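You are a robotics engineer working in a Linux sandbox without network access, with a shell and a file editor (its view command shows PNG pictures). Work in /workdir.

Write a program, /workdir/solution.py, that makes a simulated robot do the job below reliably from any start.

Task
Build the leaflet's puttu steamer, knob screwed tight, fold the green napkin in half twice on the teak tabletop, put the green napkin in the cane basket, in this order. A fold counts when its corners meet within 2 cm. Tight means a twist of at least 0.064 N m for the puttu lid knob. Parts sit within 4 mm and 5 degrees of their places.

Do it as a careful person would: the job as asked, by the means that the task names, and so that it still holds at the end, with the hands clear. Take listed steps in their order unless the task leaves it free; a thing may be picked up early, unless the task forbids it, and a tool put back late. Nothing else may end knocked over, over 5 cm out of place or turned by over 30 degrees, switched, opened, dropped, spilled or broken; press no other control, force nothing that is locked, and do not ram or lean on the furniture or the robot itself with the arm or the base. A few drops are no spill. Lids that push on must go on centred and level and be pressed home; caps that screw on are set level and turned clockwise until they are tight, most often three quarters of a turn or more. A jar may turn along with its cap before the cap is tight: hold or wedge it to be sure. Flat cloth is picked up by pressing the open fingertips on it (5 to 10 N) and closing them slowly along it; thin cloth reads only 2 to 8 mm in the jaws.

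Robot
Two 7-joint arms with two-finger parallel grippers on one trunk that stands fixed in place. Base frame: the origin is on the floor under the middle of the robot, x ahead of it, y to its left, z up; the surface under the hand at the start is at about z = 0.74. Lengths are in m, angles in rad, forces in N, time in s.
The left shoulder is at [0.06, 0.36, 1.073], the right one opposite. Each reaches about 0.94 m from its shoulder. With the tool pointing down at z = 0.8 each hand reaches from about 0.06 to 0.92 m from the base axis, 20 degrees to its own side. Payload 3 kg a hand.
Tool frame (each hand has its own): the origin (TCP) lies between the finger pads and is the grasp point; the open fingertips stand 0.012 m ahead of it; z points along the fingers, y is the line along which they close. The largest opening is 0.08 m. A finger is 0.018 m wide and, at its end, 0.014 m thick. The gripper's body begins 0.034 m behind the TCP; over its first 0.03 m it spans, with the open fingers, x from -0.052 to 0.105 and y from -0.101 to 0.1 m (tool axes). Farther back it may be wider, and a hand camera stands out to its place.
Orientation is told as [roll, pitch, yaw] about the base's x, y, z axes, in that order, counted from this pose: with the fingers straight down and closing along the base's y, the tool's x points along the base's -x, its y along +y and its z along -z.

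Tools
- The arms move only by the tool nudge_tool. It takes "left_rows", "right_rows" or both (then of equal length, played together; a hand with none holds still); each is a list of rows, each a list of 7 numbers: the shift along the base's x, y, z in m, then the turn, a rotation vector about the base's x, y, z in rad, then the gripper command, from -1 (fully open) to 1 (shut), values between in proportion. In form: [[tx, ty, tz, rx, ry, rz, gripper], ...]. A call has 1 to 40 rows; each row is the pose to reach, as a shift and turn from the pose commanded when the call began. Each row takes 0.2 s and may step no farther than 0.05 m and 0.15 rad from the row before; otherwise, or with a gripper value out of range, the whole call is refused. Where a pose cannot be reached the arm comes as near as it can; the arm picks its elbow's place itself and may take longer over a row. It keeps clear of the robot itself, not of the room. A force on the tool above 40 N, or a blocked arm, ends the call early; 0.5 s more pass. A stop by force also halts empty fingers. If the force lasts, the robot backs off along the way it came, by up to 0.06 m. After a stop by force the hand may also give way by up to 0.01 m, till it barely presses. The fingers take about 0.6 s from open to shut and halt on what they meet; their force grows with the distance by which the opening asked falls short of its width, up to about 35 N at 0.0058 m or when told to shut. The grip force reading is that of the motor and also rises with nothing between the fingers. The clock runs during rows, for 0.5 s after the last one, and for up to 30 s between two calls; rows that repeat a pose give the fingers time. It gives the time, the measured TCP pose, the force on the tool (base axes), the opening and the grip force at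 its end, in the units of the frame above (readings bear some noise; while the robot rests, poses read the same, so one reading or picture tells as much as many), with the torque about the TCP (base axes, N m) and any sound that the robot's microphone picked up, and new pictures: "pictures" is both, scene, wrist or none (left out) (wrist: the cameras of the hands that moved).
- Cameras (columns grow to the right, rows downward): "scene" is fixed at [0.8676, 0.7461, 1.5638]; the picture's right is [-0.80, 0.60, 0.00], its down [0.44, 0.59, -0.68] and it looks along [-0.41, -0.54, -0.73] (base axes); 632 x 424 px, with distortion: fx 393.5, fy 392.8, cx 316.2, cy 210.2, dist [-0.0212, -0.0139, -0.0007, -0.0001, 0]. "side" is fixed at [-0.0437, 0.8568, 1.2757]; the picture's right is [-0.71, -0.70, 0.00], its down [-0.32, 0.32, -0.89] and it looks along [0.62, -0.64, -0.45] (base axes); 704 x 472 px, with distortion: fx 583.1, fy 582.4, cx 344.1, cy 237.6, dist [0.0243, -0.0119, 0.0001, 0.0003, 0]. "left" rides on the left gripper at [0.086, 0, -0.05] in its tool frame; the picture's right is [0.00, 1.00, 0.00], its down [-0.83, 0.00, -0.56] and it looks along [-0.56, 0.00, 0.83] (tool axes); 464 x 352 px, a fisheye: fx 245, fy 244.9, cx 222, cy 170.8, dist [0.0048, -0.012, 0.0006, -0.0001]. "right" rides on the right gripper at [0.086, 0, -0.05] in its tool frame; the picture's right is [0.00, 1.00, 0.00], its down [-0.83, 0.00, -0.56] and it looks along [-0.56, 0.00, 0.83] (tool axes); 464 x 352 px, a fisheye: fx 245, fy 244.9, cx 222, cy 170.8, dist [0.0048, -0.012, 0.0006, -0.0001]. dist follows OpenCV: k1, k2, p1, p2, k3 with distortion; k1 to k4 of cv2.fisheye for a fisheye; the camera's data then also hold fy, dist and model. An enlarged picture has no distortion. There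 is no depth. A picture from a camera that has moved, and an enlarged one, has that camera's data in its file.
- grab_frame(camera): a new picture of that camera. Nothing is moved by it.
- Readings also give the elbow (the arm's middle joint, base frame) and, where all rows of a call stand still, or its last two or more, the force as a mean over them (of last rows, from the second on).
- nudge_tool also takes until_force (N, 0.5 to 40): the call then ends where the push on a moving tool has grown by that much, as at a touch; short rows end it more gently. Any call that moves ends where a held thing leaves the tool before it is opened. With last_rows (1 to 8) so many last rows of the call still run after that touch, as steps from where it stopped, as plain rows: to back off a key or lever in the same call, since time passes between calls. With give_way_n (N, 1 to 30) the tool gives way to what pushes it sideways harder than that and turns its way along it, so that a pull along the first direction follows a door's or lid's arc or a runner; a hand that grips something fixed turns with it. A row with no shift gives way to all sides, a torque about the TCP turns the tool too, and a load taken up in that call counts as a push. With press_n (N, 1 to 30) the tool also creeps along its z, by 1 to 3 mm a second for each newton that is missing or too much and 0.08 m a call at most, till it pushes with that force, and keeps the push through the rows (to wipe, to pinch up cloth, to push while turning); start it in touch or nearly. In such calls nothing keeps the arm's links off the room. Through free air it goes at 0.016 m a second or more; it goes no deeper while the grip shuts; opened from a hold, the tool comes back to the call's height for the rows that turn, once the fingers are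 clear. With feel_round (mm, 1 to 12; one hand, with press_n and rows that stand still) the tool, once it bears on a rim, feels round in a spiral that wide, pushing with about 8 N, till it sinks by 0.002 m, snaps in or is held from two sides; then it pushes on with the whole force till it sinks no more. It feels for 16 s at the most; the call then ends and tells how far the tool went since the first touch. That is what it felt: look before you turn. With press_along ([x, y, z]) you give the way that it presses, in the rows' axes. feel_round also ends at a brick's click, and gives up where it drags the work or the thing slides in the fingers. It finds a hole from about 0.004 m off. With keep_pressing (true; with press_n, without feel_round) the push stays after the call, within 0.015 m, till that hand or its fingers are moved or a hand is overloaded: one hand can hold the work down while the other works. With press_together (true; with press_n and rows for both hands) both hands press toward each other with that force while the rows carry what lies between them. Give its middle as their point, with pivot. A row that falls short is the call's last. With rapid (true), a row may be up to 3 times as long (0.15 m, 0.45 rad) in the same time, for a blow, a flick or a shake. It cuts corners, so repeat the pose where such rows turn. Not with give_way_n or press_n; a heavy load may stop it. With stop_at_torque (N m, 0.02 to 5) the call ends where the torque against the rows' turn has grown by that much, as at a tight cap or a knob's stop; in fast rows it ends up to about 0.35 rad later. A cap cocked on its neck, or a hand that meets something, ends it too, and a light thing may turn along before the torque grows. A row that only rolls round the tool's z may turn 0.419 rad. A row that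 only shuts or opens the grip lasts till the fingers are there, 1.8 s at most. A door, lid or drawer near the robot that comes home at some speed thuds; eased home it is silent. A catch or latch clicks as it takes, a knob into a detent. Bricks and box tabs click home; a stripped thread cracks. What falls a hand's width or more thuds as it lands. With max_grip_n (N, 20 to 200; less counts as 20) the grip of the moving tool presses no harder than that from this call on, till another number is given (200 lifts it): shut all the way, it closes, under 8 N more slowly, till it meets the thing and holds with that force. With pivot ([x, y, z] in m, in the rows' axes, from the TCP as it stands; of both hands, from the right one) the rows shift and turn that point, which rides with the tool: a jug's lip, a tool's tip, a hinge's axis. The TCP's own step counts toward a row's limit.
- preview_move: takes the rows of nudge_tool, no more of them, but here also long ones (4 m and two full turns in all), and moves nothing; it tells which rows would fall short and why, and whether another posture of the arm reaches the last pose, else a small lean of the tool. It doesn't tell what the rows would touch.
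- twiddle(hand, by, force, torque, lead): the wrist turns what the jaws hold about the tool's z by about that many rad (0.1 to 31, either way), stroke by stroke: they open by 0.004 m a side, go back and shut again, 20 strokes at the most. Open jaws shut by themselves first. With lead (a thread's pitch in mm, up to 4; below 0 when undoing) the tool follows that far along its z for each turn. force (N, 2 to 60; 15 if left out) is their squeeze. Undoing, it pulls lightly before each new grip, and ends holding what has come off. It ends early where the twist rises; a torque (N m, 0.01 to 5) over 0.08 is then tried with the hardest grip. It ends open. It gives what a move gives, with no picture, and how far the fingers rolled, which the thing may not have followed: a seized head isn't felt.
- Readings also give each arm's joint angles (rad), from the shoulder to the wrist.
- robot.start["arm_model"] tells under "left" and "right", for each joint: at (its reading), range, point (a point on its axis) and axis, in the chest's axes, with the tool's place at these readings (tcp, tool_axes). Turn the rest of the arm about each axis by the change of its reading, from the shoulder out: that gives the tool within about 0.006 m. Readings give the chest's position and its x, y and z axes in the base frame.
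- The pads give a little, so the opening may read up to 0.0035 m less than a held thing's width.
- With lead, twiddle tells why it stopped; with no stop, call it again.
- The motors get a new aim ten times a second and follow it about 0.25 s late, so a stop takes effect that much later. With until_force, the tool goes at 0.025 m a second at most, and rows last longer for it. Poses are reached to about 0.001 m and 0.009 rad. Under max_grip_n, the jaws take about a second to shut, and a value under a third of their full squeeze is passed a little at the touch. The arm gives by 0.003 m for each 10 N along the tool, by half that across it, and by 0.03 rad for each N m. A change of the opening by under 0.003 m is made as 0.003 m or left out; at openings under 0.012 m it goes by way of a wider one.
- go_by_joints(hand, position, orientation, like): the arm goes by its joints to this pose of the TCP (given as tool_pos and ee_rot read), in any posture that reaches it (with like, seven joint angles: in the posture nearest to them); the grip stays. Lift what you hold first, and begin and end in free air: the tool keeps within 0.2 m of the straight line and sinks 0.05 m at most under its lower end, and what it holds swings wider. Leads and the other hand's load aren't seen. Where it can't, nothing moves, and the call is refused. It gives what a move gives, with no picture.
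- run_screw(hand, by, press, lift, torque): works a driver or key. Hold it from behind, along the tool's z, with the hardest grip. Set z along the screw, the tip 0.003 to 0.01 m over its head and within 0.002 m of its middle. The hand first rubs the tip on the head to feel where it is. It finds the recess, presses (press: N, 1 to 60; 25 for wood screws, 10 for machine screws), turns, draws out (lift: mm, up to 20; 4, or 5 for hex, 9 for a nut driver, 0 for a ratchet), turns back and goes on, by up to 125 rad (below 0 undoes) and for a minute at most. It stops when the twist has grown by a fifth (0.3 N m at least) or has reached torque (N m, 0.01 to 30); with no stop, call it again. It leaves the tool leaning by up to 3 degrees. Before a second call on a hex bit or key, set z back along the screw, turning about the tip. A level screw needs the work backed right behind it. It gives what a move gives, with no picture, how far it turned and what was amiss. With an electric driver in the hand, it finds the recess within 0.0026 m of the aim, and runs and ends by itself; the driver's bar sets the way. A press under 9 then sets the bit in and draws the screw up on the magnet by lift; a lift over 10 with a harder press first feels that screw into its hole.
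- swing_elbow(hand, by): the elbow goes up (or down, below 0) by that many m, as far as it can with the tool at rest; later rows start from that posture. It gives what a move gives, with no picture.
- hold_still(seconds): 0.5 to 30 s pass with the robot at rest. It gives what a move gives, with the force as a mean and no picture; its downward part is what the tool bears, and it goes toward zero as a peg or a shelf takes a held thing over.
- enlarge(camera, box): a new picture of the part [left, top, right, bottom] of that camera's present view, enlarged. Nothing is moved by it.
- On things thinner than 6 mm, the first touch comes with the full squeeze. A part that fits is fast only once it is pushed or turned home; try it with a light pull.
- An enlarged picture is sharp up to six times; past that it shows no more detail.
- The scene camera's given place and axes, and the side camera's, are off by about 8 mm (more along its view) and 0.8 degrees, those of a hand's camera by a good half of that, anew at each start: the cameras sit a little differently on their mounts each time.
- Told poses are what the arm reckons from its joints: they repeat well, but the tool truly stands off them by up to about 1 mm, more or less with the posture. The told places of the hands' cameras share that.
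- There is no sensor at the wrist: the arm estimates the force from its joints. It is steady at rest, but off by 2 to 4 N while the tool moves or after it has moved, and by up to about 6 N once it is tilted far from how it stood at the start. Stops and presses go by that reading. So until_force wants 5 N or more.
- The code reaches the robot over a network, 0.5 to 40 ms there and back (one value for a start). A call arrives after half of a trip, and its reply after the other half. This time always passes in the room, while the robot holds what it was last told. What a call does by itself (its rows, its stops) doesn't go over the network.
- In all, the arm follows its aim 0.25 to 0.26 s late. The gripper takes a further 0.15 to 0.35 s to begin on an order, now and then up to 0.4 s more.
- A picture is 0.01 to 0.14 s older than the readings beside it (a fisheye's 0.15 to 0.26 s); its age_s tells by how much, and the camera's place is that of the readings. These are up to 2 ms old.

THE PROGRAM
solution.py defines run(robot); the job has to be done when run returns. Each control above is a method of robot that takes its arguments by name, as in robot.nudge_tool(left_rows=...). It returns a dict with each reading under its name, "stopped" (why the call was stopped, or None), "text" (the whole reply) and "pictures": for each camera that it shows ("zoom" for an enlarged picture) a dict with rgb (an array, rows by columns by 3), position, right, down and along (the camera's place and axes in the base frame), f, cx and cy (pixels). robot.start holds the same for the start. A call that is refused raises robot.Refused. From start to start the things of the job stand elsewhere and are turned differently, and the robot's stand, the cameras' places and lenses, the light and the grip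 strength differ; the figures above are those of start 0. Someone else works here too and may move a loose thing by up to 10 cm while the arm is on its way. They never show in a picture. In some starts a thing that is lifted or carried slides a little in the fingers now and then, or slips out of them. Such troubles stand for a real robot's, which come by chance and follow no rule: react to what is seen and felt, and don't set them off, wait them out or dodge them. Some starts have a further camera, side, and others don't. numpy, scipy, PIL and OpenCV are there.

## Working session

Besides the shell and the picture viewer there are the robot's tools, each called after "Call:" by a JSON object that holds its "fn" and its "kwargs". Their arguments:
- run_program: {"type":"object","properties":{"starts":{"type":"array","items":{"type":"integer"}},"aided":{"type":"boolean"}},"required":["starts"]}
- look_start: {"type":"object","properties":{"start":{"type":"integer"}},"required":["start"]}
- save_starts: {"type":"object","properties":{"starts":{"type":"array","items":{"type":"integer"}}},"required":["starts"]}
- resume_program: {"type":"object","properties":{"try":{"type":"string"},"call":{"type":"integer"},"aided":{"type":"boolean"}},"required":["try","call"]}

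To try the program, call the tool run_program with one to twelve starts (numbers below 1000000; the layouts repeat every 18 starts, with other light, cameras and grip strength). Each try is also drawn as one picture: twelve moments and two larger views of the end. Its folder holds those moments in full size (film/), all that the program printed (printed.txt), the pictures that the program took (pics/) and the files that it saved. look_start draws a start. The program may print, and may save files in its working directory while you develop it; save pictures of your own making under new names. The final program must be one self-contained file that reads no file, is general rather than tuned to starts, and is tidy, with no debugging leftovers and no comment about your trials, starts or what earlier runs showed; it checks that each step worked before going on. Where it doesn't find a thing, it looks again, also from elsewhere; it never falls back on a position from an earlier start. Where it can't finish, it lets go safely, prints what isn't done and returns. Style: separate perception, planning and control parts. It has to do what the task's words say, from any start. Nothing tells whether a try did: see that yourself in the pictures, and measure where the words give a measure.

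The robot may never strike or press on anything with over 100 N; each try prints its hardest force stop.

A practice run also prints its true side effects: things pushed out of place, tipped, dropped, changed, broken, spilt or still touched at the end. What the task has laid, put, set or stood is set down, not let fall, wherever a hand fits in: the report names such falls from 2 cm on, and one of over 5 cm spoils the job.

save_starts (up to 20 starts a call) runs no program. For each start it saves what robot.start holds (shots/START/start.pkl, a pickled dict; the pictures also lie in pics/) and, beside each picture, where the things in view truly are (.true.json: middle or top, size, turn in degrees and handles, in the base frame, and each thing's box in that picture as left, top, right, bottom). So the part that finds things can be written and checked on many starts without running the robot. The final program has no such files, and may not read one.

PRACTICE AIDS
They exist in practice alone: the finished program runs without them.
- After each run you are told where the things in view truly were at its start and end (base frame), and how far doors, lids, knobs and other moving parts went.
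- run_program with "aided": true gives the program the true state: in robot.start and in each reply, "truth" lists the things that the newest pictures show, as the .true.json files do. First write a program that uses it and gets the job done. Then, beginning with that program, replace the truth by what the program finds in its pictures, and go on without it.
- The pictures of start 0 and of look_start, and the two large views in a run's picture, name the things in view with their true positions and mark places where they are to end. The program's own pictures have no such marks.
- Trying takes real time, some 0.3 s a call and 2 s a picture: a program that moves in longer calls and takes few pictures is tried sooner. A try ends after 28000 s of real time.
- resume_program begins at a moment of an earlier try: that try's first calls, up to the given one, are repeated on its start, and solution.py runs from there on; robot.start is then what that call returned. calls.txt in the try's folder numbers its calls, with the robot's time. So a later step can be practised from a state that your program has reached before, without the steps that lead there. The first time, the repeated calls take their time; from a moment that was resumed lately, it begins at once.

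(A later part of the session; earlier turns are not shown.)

```bash
cd /workdir && cat src/66_cloth.py
```

```text
# ---------------------------------------------------------------------------
# Control: the napkin
# ---------------------------------------------------------------------------

PINCH_FORCE, STROKING_FORCE, TAUT_FORCE = 8, 4, 5
LEAST_CLOTH, MOST_CLOTH = 0.0008, 0.006
CLOSING_DIP = 0.015
MOST_MOVES = 30


class Folder:
    """Spreads the napkin, folds it and puts it in the basket.

    It is spread by hanging it from pinches and laying it down again. The first fold is made by hanging it from
    the ends of a midline, the second by carrying one end over onto the other. `folds` holds a frame for each
    fold made, whose x the fold faces.
    """

    def __init__(self, pilot):
        self.pilot, self.rig, self.room = pilot, pilot.rig, pilot.room
        self.folds, self.shunned = [], []
        self.last_held, self.lay_count, self.stroked_faults, self.ironed = None, 0, np.inf, False

    def see(self, points):
        self.view = self.pilot.look(points, 0.07, (0.52, 0.46, 0.58), (1.5, 1.35, 1.2))
        napkin = Napkin(Plan(self.view, points.min(axis=0) - 0.09, points.max(axis=0) + 0.09, TABLE + 0.002), self.room.front)
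        self.room.napkin = napkin.outline[::10]
        return napkin

    def look(self):
        """The napkin as it lies now, sought where it was last known to be and then over the whole table."""
        sightings = itertools.chain([self.room.napkin], map(rough_napkin, self.pilot.overviews()))
        for points in filter(len, sightings):
            with contextlib.suppress(StepFailed):
                for _ in range(2):
                    napkin = self.see(points)
                    if napkin.whole:
                        return napkin
                    points = self.room.napkin
        raise StepFailed("the napkin cannot be seen whole")

    def find_basket(self):
        room = self.room
        room.basket = find_basket(self.pilot.look(room.basket @ (BASKET.corners * (1.3, 1.3, 1)), 0.08, (0.52, 0.46, 0.58), (1.5, 1.35, 1.2, 1.05)))

    def approach(self, picks, opening):
        """Bring the open hands just over their pinches; two hands come in from their own sides."""
        rig, space = self.rig, self.pilot.space()
        if len(picks) == 1:
            self.pilot.park(other(*picks))
        for hand, pick in picks.items():
            aside = (vec(0, 0.06 if hand == "left" else -0.06, 0) + 0.05 * level(pick.R[:, 0])) * (len(picks) - 1)
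            options = [space.lifted(hand, pick.shifted(aside * share), height) for share in (1, 0.5, 0) for height in (0.9, 0.98, 0.85)]
            self.pilot.travel(hand, options[np.argmax(space.ease(hand, options, FULL_OPENING)[0].clip(None, 0.5))])
        rig.opening.update({hand: opening for hand in picks})
        rig.glide({hand: [pick.raised(0.06)] for hand, pick in picks.items()})

    def work_jaws(self, hands, openings, ahead, dip=0.0):
        """Take the fingers through the openings.

        The hands follow along ahead, so that the trailing fingers stay in place, and tip so as to dip the leading ones.
        """
        rig, steps = self.rig, {}
        for hand in hands:
            shares = (np.array(openings) - rig.opening[hand]) / (openings[-1] - rig.opening[hand])
            change = np.r_[ahead * (openings[-1] - rig.opening[hand]) / 2, dip * np.cross(UP, ahead)]
            steps[hand] = [(rig.pose(hand).nudged(share * change), opening) for share, opening in zip(shares, openings)]
        return rig.play(steps, go_on=True)

    def pinch(self, carry):
        """Press the fingertips on the cloth and close them."""
        rig, hang, picks = self.rig, carry.hang, carry.picks
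        rig.glide({hand: [pick.raised(0.003)] for hand, pick in picks.items()}, within=0.0014, lever=0.16, speed=0.12)
        unloaded, opening = rig.loads(picks), hang.opening
        for attempt in range(5):
            rig.bear_down(unloaded, PINCH_FORCE, 0.003 * (attempt == 0))
            openings = np.linspace(opening, 0.014, int(max(opening - 0.014, 0) / (0.005 if hang.pinned else 0.009)) + 1)[1:]
            jammed = self.work_jaws(picks, [*openings, 0.0, 0.0], hang.edge.R[:, 0] * hang.pinned, CLOSING_DIP * (attempt == 0))["stopped"]
            opening = min(map(rig.width, picks))
            if not jammed or opening < 0.012:
                break
            rig.opening.update({hand: rig.width(hand) for hand in picks})
        for _ in range(3):
            if max(map(rig.width, picks)) > MOST_CLOTH:
                rig.jaws(picks, 0.0, 0.0)
        if not self.holding(picks):
            raise StepFailed("a pinch came up empty")

    def holding(self, hands):
        return all(self.rig.width(hand) > LEAST_CLOTH for hand in hands)

    def draw_taut(self, carry):
        """Part the hands till the held edge pulls; gives the span at which it is straight but not strained."""
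        rig = self.rig
        tops = {hand: path[:1] for hand, path in carry.descent(carry.widest_span()).items()}
        pulled = rig.follow(tops, speed=0.02, until_force=TAUT_FORCE)["stopped"]
        return max(carry.hang.span, norm(rig.pose("left").p - rig.pose("right").p) - 0.015 * bool(pulled))

    def smooth_out(self, carry, ahead):
        """Open the fingers on the cloth: the trailing ones stay in place while the leading ones stroke it out ahead."""
        rig, space, hands = self.rig, self.pilot.space(), list(carry.sides)
        openings = (carry.hang.opening - 0.008,) * carry.hang.pinned + (0.044, 0.034)
        widest = next((opening for opening in openings if has_way_ahead(space, list(map(rig.pose, hands)), ahead, opening)), PARTING)
        if not carry.hang.pinned:
            rig.bear_down(rig.loads(hands), STROKING_FORCE, 0.003)
        self.work_jaws(hands, [*np.arange(0.012, widest - 0.003, 0.008), widest, widest], ahead)

    def brush_out(self, hands, ahead):
        """Let go of an edge that is curled back over the cloth, and brush it out flat as far as there is room."""
        rig, space = self.rig, self.pilot.space()
        poses = [rig.pose(hand) for hand in hands]
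        opening, way = next((choice for choice in ((BRUSH_OPENING, BRUSH), (PARTING, BRUSH), (PARTING, BRUSH / 2))
                             if has_way_ahead(space, poses, ahead, *choice)), (PARTING, 0.0))
        slope = poses[0].R[:, 1] * np.sign(poses[0].R[:, 1] @ ahead)
        self.work_jaws(hands, [*np.arange(0.014, opening - 0.003, 0.008), opening, opening], slope)
        rig.follow({hand: [rig.pose(hand).shifted(ahead * way)] for hand in hands}, speed=0.04)

    def lift_off(self, hands):
        """Part the fingers, if they are still shut, and take them away."""
        rig = self.rig
        if min(rig.opening[hand] for hand in hands) < PARTING:
            rig.jaws(hands, 0.014, PARTING, PARTING)
        rig.follow({hand: [rig.pose(hand).raised(0.05)] for hand in hands}, speed=0.1)
        rig.opening.update({hand: FULL_OPENING for hand in hands})
        rig.follow({hand: [rig.pose(hand).shifted(0.04 * level(rig.pose(hand).R[:, 0]) + UP * 0.08)] for hand in hands})

    def miss(self, paths, stop):
        return max(norm(path[stop].p - self.rig.pose(hand).p) for hand, path in paths.items())

    def lower(self, carry, descent):
        """Follow the descent; where the hands cannot, they go back down the way that they came."""
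        self.rig.follow(descent, speed=0.12, rest=1, go_on=True)
        if self.miss(descent, -1) > 0.02:
            trail = {hand: [carry.picks[hand].raised(0.015), *hoist, *descent[hand]] for hand, hoist in carry.hoist.items()}
            nearest = min(range(len(next(iter(trail.values())))), key=lambda stop: self.miss(trail, stop))
            self.rig.follow({hand: path[max(0, nearest - 1)::-1] for hand, path in trail.items()}, speed=0.12, go_on=True)
            raise StepFailed("the hands could not follow their way")
        if not self.holding(descent):
            raise StepFailed("the napkin slipped out of the fingers")

    def peel(self, carry):
        """Raise a pinned edge a little; it is put down again unless the table is bare where it lay."""
        rig, hands = self.rig, list(carry.sides)
        rig.follow(carry.peel, speed=0.08, rest=1, go_on=True)
        covered = [green_share(self.pilot.glance(hand), spots) for hand, spots in carry.vacated.items() if len(spots) > 50]
        if not self.holding(hands) or max(covered, default=0) > 0.1:
            rig.follow(carry.hands([carry.held.raised(0.02), carry.held.raised(0.004)], carry.hang.span), speed=0.08, go_on=True)
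            self.smooth_out(carry, carry.held.R[:, 0])
            raise StepFailed("a layer stayed on the table")

    def carry_out(self, carry):
        """Take the napkin up and lay it down as planned; if that fails, it is set down and let go."""
        hang, hands, hoist = carry.hang, list(carry.sides), carry.hoist
        turning_over, ahead = isinstance(carry, Turnover), carry.lay.end.R[:, 0]
        self.approach(carry.picks, hang.opening)
        self.ironed = False
        try:
            self.pinch(carry)
            if turning_over:
                self.peel(carry)
            self.rig.follow(hoist, speed=0.1 if hang.pinned else 0.16, rest=0 if turning_over else 4, go_on=True)
            if not turning_over:
                self.room.napkin = carry.lay.end @ hang.footprint
            is_up = self.holding(hands) and self.miss(hoist, -1) < 0.01
            self.lower(carry, carry.descent(self.draw_taut(carry) if hang.slack and is_up else hang.span))
            if turning_over or hang.flipped:
                self.brush_out(hands, -ahead if turning_over else ahead)
            else:
                self.smooth_out(carry, ahead)
        finally:
            self.lift_off(hands)

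    def stroke(self, hand, path):
        """Pass the shut fingers just over the cloth."""
        rig, (first, last) = self.rig, path
        self.approach({hand: first}, 0.0)
        rig.glide({hand: [first.raised(0.02)]}, within=0.001)
        rig.follow({hand: [first, last, last.raised(0.03)]}, speed=0.06)
        rig.opening[hand] = FULL_OPENING
        rig.follow({hand: [last.raised(0.1)]})

    def open_flaps(self, lines):
        hand = LOOKER
        for line in lines:
            if stroke := plan_stroke(self.pilot.space(), line, STROKE_HEIGHT, hand):
                hand = stroke[0]
                self.stroke(*stroke)

    def iron(self, napkin):
        self.ironed = True
        if stroke := plan_ironing(self.pilot.space(), napkin, self.folds):
            self.stroke(*stroke)

    def relay(self, carry):
        """Lay the napkin out anew; the next hang has to be another one than this."""
        if carry is None:
            self.shunned = []
            raise StepFailed("the hands have no room to take the napkin")
        self.shunned.append(carry.hang)
        self.lay_count, self.stroked_faults = self.lay_count + 1, np.inf
        self.carry_out(carry)
        self.shunned, self.last_held = [replace(carry.hang, edge=carry.lay.end)], carry.lay.end

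    def improve(self, napkin):
        """One move on a napkin that is not folded: spread it, open its corners or, once it is flat, fold it."""
        space, carry = self.pilot.space(), None
        if napkin.is_folded(0):
            sheet = Sheet(napkin)
            lines, faults = stroke_lines(sheet), (sheet.gaps[:, 1:] - 0.008).clip(0).sum()
            if lines and faults < 0.6 * self.stroked_faults and sheet.gaps.max() > FLAT_ENOUGH:
                self.stroked_faults = faults
                self.open_flaps(lines)
                return
            carry = plan_first_fold(space, sheet, FLAT_ENOUGH + 0.001 * np.clip(self.lay_count - 3, 0, 2), self.last_held)
            if carry:
                self.carry_out(carry)
                self.folds, self.shunned = [carry.lay.end], []
                return
            carry = plan_smoothing(space, sheet, self.shunned)
        self.relay(carry or plan_spreading(space, napkin, self.shunned))

    def fold_again(self, napkin):
        carry = plan_second_fold(self.pilot.space(), napkin, self.folds[0], self.shunned)
        if carry is None:
            self.folds = []
            raise StepFailed("the hands have no room for the second fold")
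        self.shunned.append(carry.hang)
        self.carry_out(carry)
        self.folds, self.shunned = [*self.folds, carry.fold], []

    def stow(self, napkin):
        carry = plan_stowing(self.pilot.space(), spine_hang(napkin, self.folds[0]))
        if carry is None:
            self.folds = []
            raise StepFailed("the hands have no room to put the napkin in the basket")
        self.carry_out(carry)
        self.folds = [carry.lay.end @ carry.hang.edge.inverse() @ fold for fold in self.folds]

    def advance(self):
        """Look at the napkin and make the next move; tells whether it lies folded in the basket."""
        napkin = self.look()
        while self.folds and not napkin.is_folded(len(self.folds)):
            print(f"Fold {len(self.folds)} is not neat and has to be made again.")
            self.folds.pop()
        if len(self.folds) == 2 and not self.ironed:
            self.iron(napkin)
            return False
        if len(self.folds) == 2:
            self.find_basket()
            if self.room.in_basket(napkin.outline).all():
                return True
        (self.improve, self.fold_again, self.stow)[len(self.folds)](napkin)
        return False

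    def fold_and_stow(self):
        for _ in range(MOST_MOVES):
            try:
                if self.advance():
                    return
            except StepFailed as trouble:
                print(f"Handling the napkin: {trouble}.")
        raise StepFailed("the napkin did not come to lie folded in the basket")
```

```bash
cd /workdir && cat src/46_lays.py src/48_folding.py
```

```text
# ---------------------------------------------------------------------------
# Planning: hanging the napkin up and laying it down
# ---------------------------------------------------------------------------

PINCH_OPENING, PARTING = 0.05, 0.024
TOUCH_HEIGHT = 0.0135
BRUSH, BRUSH_OPENING, RAKE = 0.04, 0.04, 0.25
NARROWEST_SPAN, WIDEST_SPAN = 0.122, 0.42
JAMMING_REACH = 0.45


@dataclass(frozen=True, eq=False)
class Hang:
    """A way to hang the napkin from both ends of a line, or from one point where the span is 0.

    The edge is the level pose of the line's middle, with x toward the side that is to lead when the cloth is laid.
    Length, width and offset (along y) are those of the hanging cloth, which is taut somewhere between the span and
    the span plus the slack. The tools tip by the dip, so that a finger on the bare table bears as well as one on
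    the cloth, tip further by the rake as they come down, and lean apart by their splays. Pinned, the trailing finger holds the layers in place while the
    leading one closes. Flipped, the cloth comes down on its other face.
    """
    edge: Pose
    span: float
    length: float
    width: float
    slack: float = 0.0
    offset: float = 0.0
    opening: float = PINCH_OPENING
    dip: float = 0.015
    rake: float = 0.0
    splays: tuple = None
    pinned: bool = False
    flipped: bool = False

    def reversed(self):
        """The same hang with the other face leading."""
        return replace(self, edge=self.edge @ frame(np.zeros(3), np.pi), offset=-self.offset, dip=-self.dip, rake=-RAKE, flipped=True)

    @property
    def points(self):
        return self.edge @ np.outer((0.5, -0.5), (0, self.span, 0))

    @property
    def is_hem(self):
        return self.span > 0.2 and self.slack < 0.05

    def apart(self, other):
        return min(norm(self.points - other.points[::way]).max() for way in (1, -1))

    @property
    def footprint(self):
        x, y = np.meshgrid(np.linspace(-self.length, 0.02, 9), np.linspace(-0.5, 0.5, 9))
        return np.c_[x.ravel(), y.ravel() * self.width + self.offset, np.zeros(x.size)]


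def along(edge, ahead, height=0.0):
    return edge @ frame(vec(ahead, 0, height), 0)


def hang_between(first, second, length, width, **details):
    """The hang whose leading side lies to the right of the way from the second point to the first."""
    edge = frame(at_height((first + second) / 2, TABLE), heading(first - second) - np.pi / 2)
    return Hang(edge, norm(level(first - second)), length, width, **details)


def fingertips(tool, opening):
    return tool @ np.array(list(itertools.product((-0.009, 0.012), (-opening / 2 - 0.016, opening / 2 + 0.016), (FINGERTIP,))))


def pinching(room, hang, side):
    """The tool pose, camera outward, at one end (side 1 or -1) of the hang's line."""
    splay = hang.splays[side < 0] if hang.splays else np.interp(hang.span, (0.0, NARROWEST_SPAN, 0.15, 0.21), (0.0, 0.2, 0.2, 0.0))
    axes = turn(vec(0, hang.dip, 0)) @ pointing_down(-side * np.pi / 2, (0, -side * splay))
    tool = hang.edge @ Pose(vec(FINGERTIP * hang.dip, side * hang.span / 2, TOUCH_HEIGHT + 0.0075 * splay + 0.011 * abs(hang.dip)), axes)
    return tool.raised(room.floor(fingertips(tool, hang.opening)).max() - TABLE)


@dataclass(frozen=True, eq=False)
class Lay:
    """The frame where the held edge ends, and how far behind it the cloth hangs at first.

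    A ploughing lay lets the lower hem hang down beyond the table's front edge and draws it over that edge,
    which opens corners that are turned under.
    """
    end: Pose
    run: float
    merit: float = 0.0
    plough: bool = False

    def edges(self, length):
        """The frames that the held edge passes as the cloth is drawn out and down."""
        if self.plough:
            stops = [(-self.run, length + 0.04), (-self.run, length - 0.05), (0.15 - self.run, length - 0.08), (-0.13, 0.14)]
        else:
            stops = [(0.035 - self.run, length + 0.03), (0.14 - self.run, length - 0.04)]
        return [along(self.end, x, z - TOUCH_HEIGHT) for x, z in [*stops, (0, 0.035), (0, TOUCH_HEIGHT + 0.004)]]


@dataclass(frozen=True, eq=False)
class Carry:
    """A hang with its hands {hand: side}, its lay, and the turn from the one to the other."""
    space: Space
    hang: Hang
    sides: dict
    lay: Lay = None
    sweep: float = 0.0

    def hands(self, edges, span, rake=0.0):
        """The paths of the hands that hold the edge in these frames."""
        hangs = [replace(self.hang, edge=edge, span=span, dip=self.hang.dip + np.interp(edge.p[2] - TABLE, (0.03, 0.13), (rake, 0))) for edge in edges]
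        return {hand: [self.space.relaxed(hand, pinching(self.space.room, hang, side)) for hang in hangs] for hand, side in self.sides.items()}

    @property
    def picks(self):
        return {hand: pinching(self.space.room, self.hang, side) for hand, side in self.sides.items()}

    @property
    def held(self):
        """The frame of the edge once the fingers have closed."""
        return along(self.hang.edge, -self.hang.pinned * self.hang.opening / 2)

    @property
    def hoist(self):
        """The paths from the pinches to where the cloth hangs ready to be laid."""
        hang, top = self.hang, self.lay.edges(self.hang.length)[0].p
        edge = along(self.held, -0.02 * hang.pinned)
        clear = at_height(edge.p, top[2] - 0.02)
        count = int(max(abs(self.sweep) / 0.3, norm(top - clear) / 0.15)) + 1
        edges = [edge.raised(0.03 + 0.015 * hang.pinned), Pose((edge.p + 2 * clear) / 3, edge.R)]
        edges += [frame(clear + share * (top - clear), heading(edge.R[:, 0]) + share * self.sweep) for share in np.linspace(0, 1, count + 1)]
        return self.hands(edges, hang.span)

    def descent(self, span):
        return self.hands(self.lay.edges(self.hang.length), span, self.hang.rake)

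    def widest_span(self):
        """The span up to which the hands can be parted and still lay the cloth."""
        spans = self.hang.span + self.hang.slack * np.linspace(1, 0, 5)
        return next((span for span in spans if self.space.path_ease(self.descent(span), 0.03) > 0), self.hang.span)


def has_way_ahead(space, poses, ahead, opening, beyond=0.0):
    """Whether the hands can open ahead, the trailing fingers staying in place, and go on beyond that without meeting anything."""
    ends = [pose.shifted(ahead * (opening / 2 + beyond)) for pose in poses]
    floors = [space.room.floor(fingertips(end, opening + 0.008)).max() - space.room.floor(fingertips(pose, 0.0)).max() for pose, end in zip(poses, ends)]
    return max(floors) <= 0 and space.hand_room(ends, opening).min() > 0.005


def table_lays(room, hang, drag, on_teak):
    """The lays after which the cloth lies free on the table."""
    lane = (room.basket.p[1] + room.board.p[1]) / 2
    x, y, angles = (grid.ravel() for grid in np.meshgrid(room.front + np.arange(0.1, 0.36, 0.015), lane + np.arange(-0.15, 0.35, 0.02),
                                                         np.arange(48) * np.pi / 24))
    turns = turn(np.outer(angles, UP))
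    ends = np.c_[x, y, np.full(len(x), TABLE)] + turns[:, :, 0] * hang.length / 2
    rim = hang.footprint[np.pad(np.zeros((7, 7), bool), 1, constant_values=True).ravel()]
    covered = ends[:, None] + rim @ turns.transpose(0, 2, 1)
    free = room.is_open_table(covered, 0.008).all(axis=1) & ~room.in_basket(covered, 0.008).any(axis=1)
    for pose in room.parts.values():
        free &= norm((covered - pose.p)[..., :2]).min(axis=1) > 0.09
    if on_teak:
        free &= ~room.on_board(covered, 0.012).any(axis=1)
    ends, turns, covered = ends[free], turns[free], covered[free]
    swept = covered - turns[:, None, :, 0] * (drag + 0.03)
    merits = -3 * room.on_board(covered, 0.02).mean(axis=1) - 3 * room.in_basket(swept, 0.01).mean(axis=1)
    merits -= 0.3 * room.in_basket(covered, 0.03).any(axis=1) + 0.3 * ~room.is_open_table(covered, 0.025).all(axis=1)
    merits -= 3 * (~room.is_open_table(swept) & (swept[..., 0] > room.front)).mean(axis=1)
    return [Lay(Pose(end, R), hang.length + drag + 0.07, merit) for end, R, merit in zip(ends, turns, merits)]


def ploughing(room, hang, lays, gain):
    """Those of the lays that lead away from the table's front edge, begun beyond that edge."""
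    ploughs = []
    for lay in lays:
        ahead = lay.end.R[0, 0]
        run = ((lay.end @ hang.footprint[8::9])[:, 0].max() - 0.02 * ahead - room.front + 0.025) / max(ahead, 0.01)
        if ahead > 0.95 and run < hang.length + 0.16:
            ploughs.append(replace(lay, run=run, merit=lay.merit + gain, plough=True))
    return ploughs


def thinned(lays, count):
    """So many of the lays, spread over all headings, the better ones first."""
    groups = {}
    for lay in sorted(lays, key=lambda lay: -lay.merit - 0.3 * np.sin(9973 * lay.end.p.sum())):
        groups.setdefault((round(heading(lay.end.R[:, 0]), 2), lay.plough), []).append(lay)
    return [lay for row in itertools.zip_longest(*groups.values()) for lay in row if lay][:count]


def hold_eases(space, hangs, sides):
    """For each hang, how easily the hands {hand: side} can be at the ends of its line."""
    eases, joints = [], {}
    for hand, side in sides.items():
        poses = [pinching(space.room, hang, side) for hang in hangs]
        ease, joints[hand] = (space.ease if len(sides) == 2 else space.lone_ease)(hand, poses, hangs[0].opening)
        eases.append(ease)
    if len(sides) == 2:
        eases += [space.mutual_ease(joints), np.array([10 * (sides["left"] * hang.edge.R[1, 1] + 0.3) for hang in hangs])]
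    return np.min(eases, axis=0)


def pick_eases(space, hangs, sides):
    """As hold_eases, but the fingertips of each hand have to bear on one surface.

    Close to its shoulder, a finger that slides outward under pressure tends to jam.
    """
    tips = np.array([[fingertips(pinching(space.room, hang, side), hang.opening) for side in sides.values()] for hang in hangs])
    even = (np.ptp(space.room.floor(tips), axis=2) == 0) & space.room.is_open_table(tips.mean(axis=2), 0.012)
    outward = (tips.mean(axis=2) - [space.arms[hand].shoulder for hand in sides]) * (1, 1, 0)
    slides = np.array([-hang.edge.R[:, 0] * hang.pinned for hang in hangs])
    jams = (norm(outward) < JAMMING_REACH) & ((unit(outward) * slides[:, None]).sum(axis=2) > 0.2)
    return np.where(even.all(axis=1), np.minimum(hold_eases(space, hangs, sides), np.where(jams.any(axis=1), 0.02, 1)), -1)


def brush_eases(space, hangs, sides):
    """As hold_eases, but the fingertips have to be clear of the board and the basket, and the arms may fall a little short."""
    tips = np.array([[fingertips(pinching(space.room, hang, side), hang.opening) for side in sides.values()] for hang in hangs])
    return np.where(space.room.floor(tips).max(axis=(1, 2)) == TABLE, hold_eases(space, hangs, sides) + 0.5, -1)


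def hand_choices(hang):
    if hang.span:
        return [{"left": side, "right": -side} for side in (1, -1)]
    return [{hand: side} for hand in HANDS for side in (1, -1)]


def best_pick_eases(space, hangs):
    return np.max([pick_eases(space, hangs, sides) for sides in hand_choices(hangs[0])], axis=0)


def plan_carry(space, hang, lays, sequel=None):
    """The best way to carry the hang to one of the lays, or None; sequel rates lays by what is to follow them."""
    choices = [(sides, ease) for sides in hand_choices(hang) if (ease := pick_eases(space, [hang], sides)[0]) > 0]
    lays = thinned(lays(), 260) if choices else []
    if not lays:
        return None
    merits = np.array([lay.merit for lay in lays]) + (sequel(lays) if sequel else 0)
    tops, ends = [lay.edges(hang.length)[0] for lay in lays], [along(lay.end, 0.015, 0.004) for lay in lays]
    laid_span, ranked = hang.span + hang.slack / 2, []
    for sides, pick_ease in choices:
        carry, eases = Carry(space, hang, sides), []
        for edges in (ends, tops):
            rated = {hand: space.ease(hand, path, 0.03) for hand, path in carry.hands(edges, laid_span, hang.rake).items()}
            joints = {hand: rows for hand, (_, rows) in rated.items()}
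            eases += [ease for ease, _ in rated.values()] + ([space.mutual_ease(joints)] if hang.span else [])
        ease = np.min(eases, axis=0)
        hand, pick = next(iter(carry.picks.items()))
        arm = space.arms[hand]
        rough = arm.yaw(joints[hand]) - arm.yaw(arm.solve([pick])[0])
        for i in np.flatnonzero((ease > 0) & np.isfinite(merits)):
            sweep = rough[i] + wrap(heading(ends[i].R[:, 0]) - heading(hang.edge.R[:, 0]) - rough[i])
            ranked.append((merits[i] + 0.7 * ease[i] + pick_ease - 0.1 * abs(sweep), replace(carry, lay=lays[i], sweep=sweep)))
    for _, carry in sorted(ranked, key=lambda entry: -entry[0])[:25]:
        hoist, descent = carry.hoist, carry.descent(hang.span)
        if space.path_ease({hand: hoist[hand] + descent[hand] for hand in carry.sides}, 0.0) > 0:
            return carry
    return None


def first_feasible(space, hangs, lays, sequel=None):
    for hang in hangs:
        carry = plan_carry(space, hang, functools.partial(lays, hang), sequel and functools.partial(sequel, hang))
        if carry:
            return carry
    return None


# ---------------------------------------------------------------------------
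# Planning: folding the napkin and stowing it
# ---------------------------------------------------------------------------

CREASE_INSET, CREASE_OPENING, FOLD_DRAG = 0.018, 0.065, 0.04
LOOP, LOOP_OPENING, LOOP_DIP = 0.042, 0.052, 0.04
IRON_HEIGHT = 0.005
OVERSHOOT = vec(0.007, 0.004)
LOOSE_INSET, JOINED_INSET = 0.026, 0.012
LEANS = ((0.0, 0.15), (0.15, 0.0), (0.0, 0.3), (0.15, 0.15), (0.2, 0.3))


def edge_hang(loose, joined, middle, leans):
    """The hang from loops of all layers at an edge of the folded napkin.

    The edge runs from loose corners to an end of the first fold; the leans are those of the left and the right hand.
    """
    across, span = unit(level(joined - loose)), norm(joined - loose) - LOOSE_INSET - JOINED_INSET
    outward = np.cross(across, UP) * np.sign(np.cross(across, UP) @ (loose - middle))
    edge = frame(at_height(loose + across * (LOOSE_INSET + span / 2), TABLE), heading(outward))
    return Hang(along(edge, LOOP_OPENING / 2 - LOOP), span, HALF - 0.025, HALF, opening=LOOP_OPENING, dip=LOOP_DIP,
                splays=leans if outward[0] > 0 else leans[::-1], pinned=True)


@dataclass(frozen=True, eq=False)
class Turnover(Carry):
    """A fold made by carrying the held edge over onto the opposite one; the lay's end is where the pinches come down.

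    First the napkin is drawn back by the lay's run, which brings a far edge within reach.
    """

    @property
    def start(self):
        return along(self.held, self.lay.run)

    @property
    def peel(self):
        """The paths that raise the pinched edge and leave the rest of the cloth where it is."""
        return self.hands([along(self.held, -0.004, 0.018), along(self.held, -0.022, 0.045)], self.hang.span)

    @property
    def vacated(self):
        """For each hand, points of the table that are bare once it has peeled a pinned edge off it."""
        x, y = (grid.ravel() for grid in np.meshgrid(np.linspace(0.004, 0.03, 14), np.linspace(-0.02, 0.02, 20)))
        spots = {hand: self.held @ np.c_[x, side * self.hang.span / 2 + y, 0 * x] for hand, side in self.sides.items()}
        return {hand: points[self.space.room.is_open_table(points, 0.005)] for hand, points in spots.items()}

    @property
    def hoist(self):
        return self.hands([along(self.start, -0.012, 0.03)] * bool(self.lay.run) + [along(self.start, -0.022, 0.045)], self.hang.span)

    def descent(self, span):
        """An arch so low that the lying half is not pulled."""
        way = norm(self.lay.end.p - self.start.p)
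        arch = [(0.045, 0.07), (0.09, 0.105), (way / 2, 0.125), (way - 0.075, 0.1), (way - 0.03, 0.06), (way - 0.005, 0.025), (way, 0.005)]
        edges = [self.start.blend(self.lay.end, gone / way).raised(height) for gone, height in arch]
        rising, falling = self.hands(edges[:2], span), self.hands(edges[2:], span, self.hang.rake)
        return {hand: rising[hand] + falling[hand] for hand in self.sides}

    @property
    def drawn_back(self):
        return replace(self.hang, edge=along(self.start, -0.012, 0.03), opening=0.0)

    @property
    def landing(self):
        return replace(self.hang, edge=self.lay.end.raised(0.005), opening=0.0, dip=self.hang.dip + self.hang.rake)

    @property
    def brush_end(self):
        """The hang of the hands once they have opened and brushed the loops out."""
        return replace(self.landing, edge=along(self.lay.end, -BRUSH - BRUSH_OPENING / 2), opening=BRUSH_OPENING)

    @property
    def fold(self):
        return self.start.blend(self.lay.end, 0.5)


def turnover(space, taken, target, leans, rake, drag):
    """The turnover from one edge (loose end, joined end) of the strip to the other."""
    middle = (taken.mean(axis=0) + target.mean(axis=0)) / 2
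    hang, under = (edge_hang(*edge, middle, leans) for edge in (taken, target))
    to_loose = np.sign(under.edge.R[:, 1] @ (target[0] - target[1]))
    end = under.edge @ frame(vec(OVERSHOOT[0] - LOOP_OPENING / 2, to_loose * (OVERSHOOT[1] + (under.span - hang.span) / 2), 0), np.pi)
    left = 1 if hang.edge.R[0, 0] > 0 else -1
    return Turnover(space, replace(hang, rake=rake), {"left": left, "right": -left}, Lay(along(end, drag), drag))


def turnover_merits(space, options):
    """For each turnover, how well it can be made: easy for the arms, with upright tools and no dragging."""
    room, eases = space.room, np.full(len(options), -1.0)
    lying = np.array([option.fold @ option.hang.footprint for option in options])
    free = ~(room.on_board(lying, 0.005) | room.in_basket(lying, 0.005) | ~room.is_open_table(lying)).any(axis=1)
    for left in (1, -1):
        chosen = np.flatnonzero(free & [left * option.hang.edge.R[0, 0] > 0.8 for option in options])
        eases[chosen] = 1.0
        for stage, rate in (("hang", pick_eases), ("landing", hold_eases), ("brush_end", brush_eases), ("drawn_back", hold_eases)):
            if len(chosen):
                eases[chosen] = np.minimum(eases[chosen], rate(space, [getattr(options[i], stage) for i in chosen], {"left": left, "right": -left}))
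                chosen = chosen[eases[chosen] > 0]
    costs = np.array([2 * sum(option.hang.splays) + option.hang.rake + 7 * option.lay.run for option in options])
    return np.where(eases > 0, 3 * eases.clip(None, 0.7) - costs, -np.inf)


def plan_first_fold(space, sheet, tolerance, last_held):
    """The fold hung from a midline, laid on the teak where the second fold can be made.

    The hem that lands underneath has to be flat, or it would be tucked in; it should not be the one last held.
    """
    def sequel(least, _, lays):
        best = np.full(len(lays), -np.inf)
        edges = np.array([[(0.024 - HALF, way * HALF, 0), (0.02, way * HALF, 0)] for way in (1, -1)])
        for drag, (taken, target), leans, rake in itertools.product((0.0, 0.04, 0.08, 0.12), (edges, edges[::-1]), LEANS[:3], (0.0, RAKE)):
            if best.max() < 1.6 - 6 * drag or not drag:
                options = [turnover(space, lay.end @ taken, lay.end @ target, leans, rake, drag) for lay in lays]
                best = np.maximum(best, turnover_merits(space, options))
        return np.where(best > least, best, -np.inf)

    def lays(hang):
        return [lay for lay in table_lays(space.room, hang, FOLD_DRAG, True) if abs(lay.end.R[1, 0]) > 0.85]

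    ranked = []
    for k, (start, end) in enumerate(HEMS[:, [0, -1]]):
        under, over = sheet.gaps[k].max(), sheet.gaps[k - 2].max()
        if under < tolerance and over < tolerance + 0.004 and sheet.gaps.max() < tolerance + 0.012:
            hang = hang_between(*sheet.place(np.outer((0.5, -0.5), end - start)), HALF + FINGERTIP - CREASE_OPENING / 2, NAPKIN_SIDE,
                                opening=CREASE_OPENING, dip=0.0)
            likeness = hang.edge.R[:, 0] @ last_held.R[:, 0] if last_held else 0.0
            ranked.append((under + 0.5 * over + 0.008 * abs(likeness) + 0.003 * likeness, replace(hang, span=hang.span - 2 * CREASE_INSET)))
    hangs = [hang for _, hang in sorted(ranked, key=lambda entry: entry[0])]
    return first_feasible(space, hangs, lays, functools.partial(sequel, 0.3)) or first_feasible(space, hangs, lays, functools.partial(sequel, -2))


def plan_second_fold(space, napkin, fold, shunned):
    """The turnover of a napkin whose first fold faces the x of that frame; it brings the loose corners exactly together."""
    ends = napkin.corners_round(fold)[[[3, 0], [2, 1]]]
    options = [turnover(space, *edges, *way) for edges in (ends, ends[::-1]) for way in itertools.product(LEANS, (0.0, RAKE), np.arange(0, 0.17, 0.02))]
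    ranked = []
    for option, merit in zip(options, turnover_merits(space, options)):
        tried = sum(option.hang.apart(hang) < 0.06 for hang in shunned)
        if np.isfinite(merit):
            ranked.append((merit - 0.7 * tried + 0.2 * option.hang.edge.R[0, 0], option))
    for _, option in sorted(ranked, key=lambda entry: -entry[0]):
        hoist, descent = option.hoist, option.descent(option.hang.span)
        if space.path_ease({hand: hoist[hand] + descent[hand] for hand in HANDS}, 0.0) > 0:
            return option
    return None


def plan_ironing(space, napkin, folds):
    """The stroke that flattens the loose corners of the napkin, which is folded twice."""
    loose = min(napkin.corners_round(folds[1])[2:], key=lambda corner: corner @ folds[0].R[:, 0])
    outward = unit(level(loose - napkin.middle))
    strokes = (plan_stroke(space, loose + np.outer((-0.08, beyond), outward), IRON_HEIGHT) for beyond in (0.015, 0.0, -0.012))
    return next(filter(None, strokes), None)


def spine_hang(napkin, first_fold):
    """The hang from a loop of all layers at the middle of the first fold, which leaves the loose corners untouched."""
    first, second = napkin.corners_round(first_fold)[:2]
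    edge = frame(at_height((first + second) / 2, TABLE), heading(second - first) - np.pi / 2)
    return Hang(along(edge, LOOP_OPENING / 2 - LOOP), 0.0, HALF - 0.035, HALF, opening=LOOP_OPENING, dip=LOOP_DIP, pinned=True)


class Stowing(Lay):
    """A lay that comes down outside the basket and draws the cloth in over the rim, so that its layers trail flat."""

    def edges(self, length):
        stops = [(-self.run, length + 0.04), (0.07 - self.run, length - 0.03), (-0.15, 0.08), (-0.04, 0.07), (0, 0.04), (0, TOUCH_HEIGHT + 0.004)]
        return [along(self.end, x, z - TOUCH_HEIGHT) for x, z in stops]


def plan_stowing(space, hang):
    """The carry that lays the folded napkin squarely in the basket."""
    room, lays = space.room, []
    for quarter, skew, side in itertools.product(range(4), (-0.08, 0, 0.08), (-0.008, 0, 0.008)):
        end = room.basket @ frame(np.zeros(3), quarter * np.pi / 2 + skew) @ frame(vec(0.06, side, 0), 0)
        off_table = not room.is_open_table(end @ vec(-0.25, 0, 0))
        lays.append(Stowing(end, 0.29, -2 * abs(skew) - 20 * abs(side) - 0.5 * off_table))
    return plan_carry(space, hang, lambda: lays)
```

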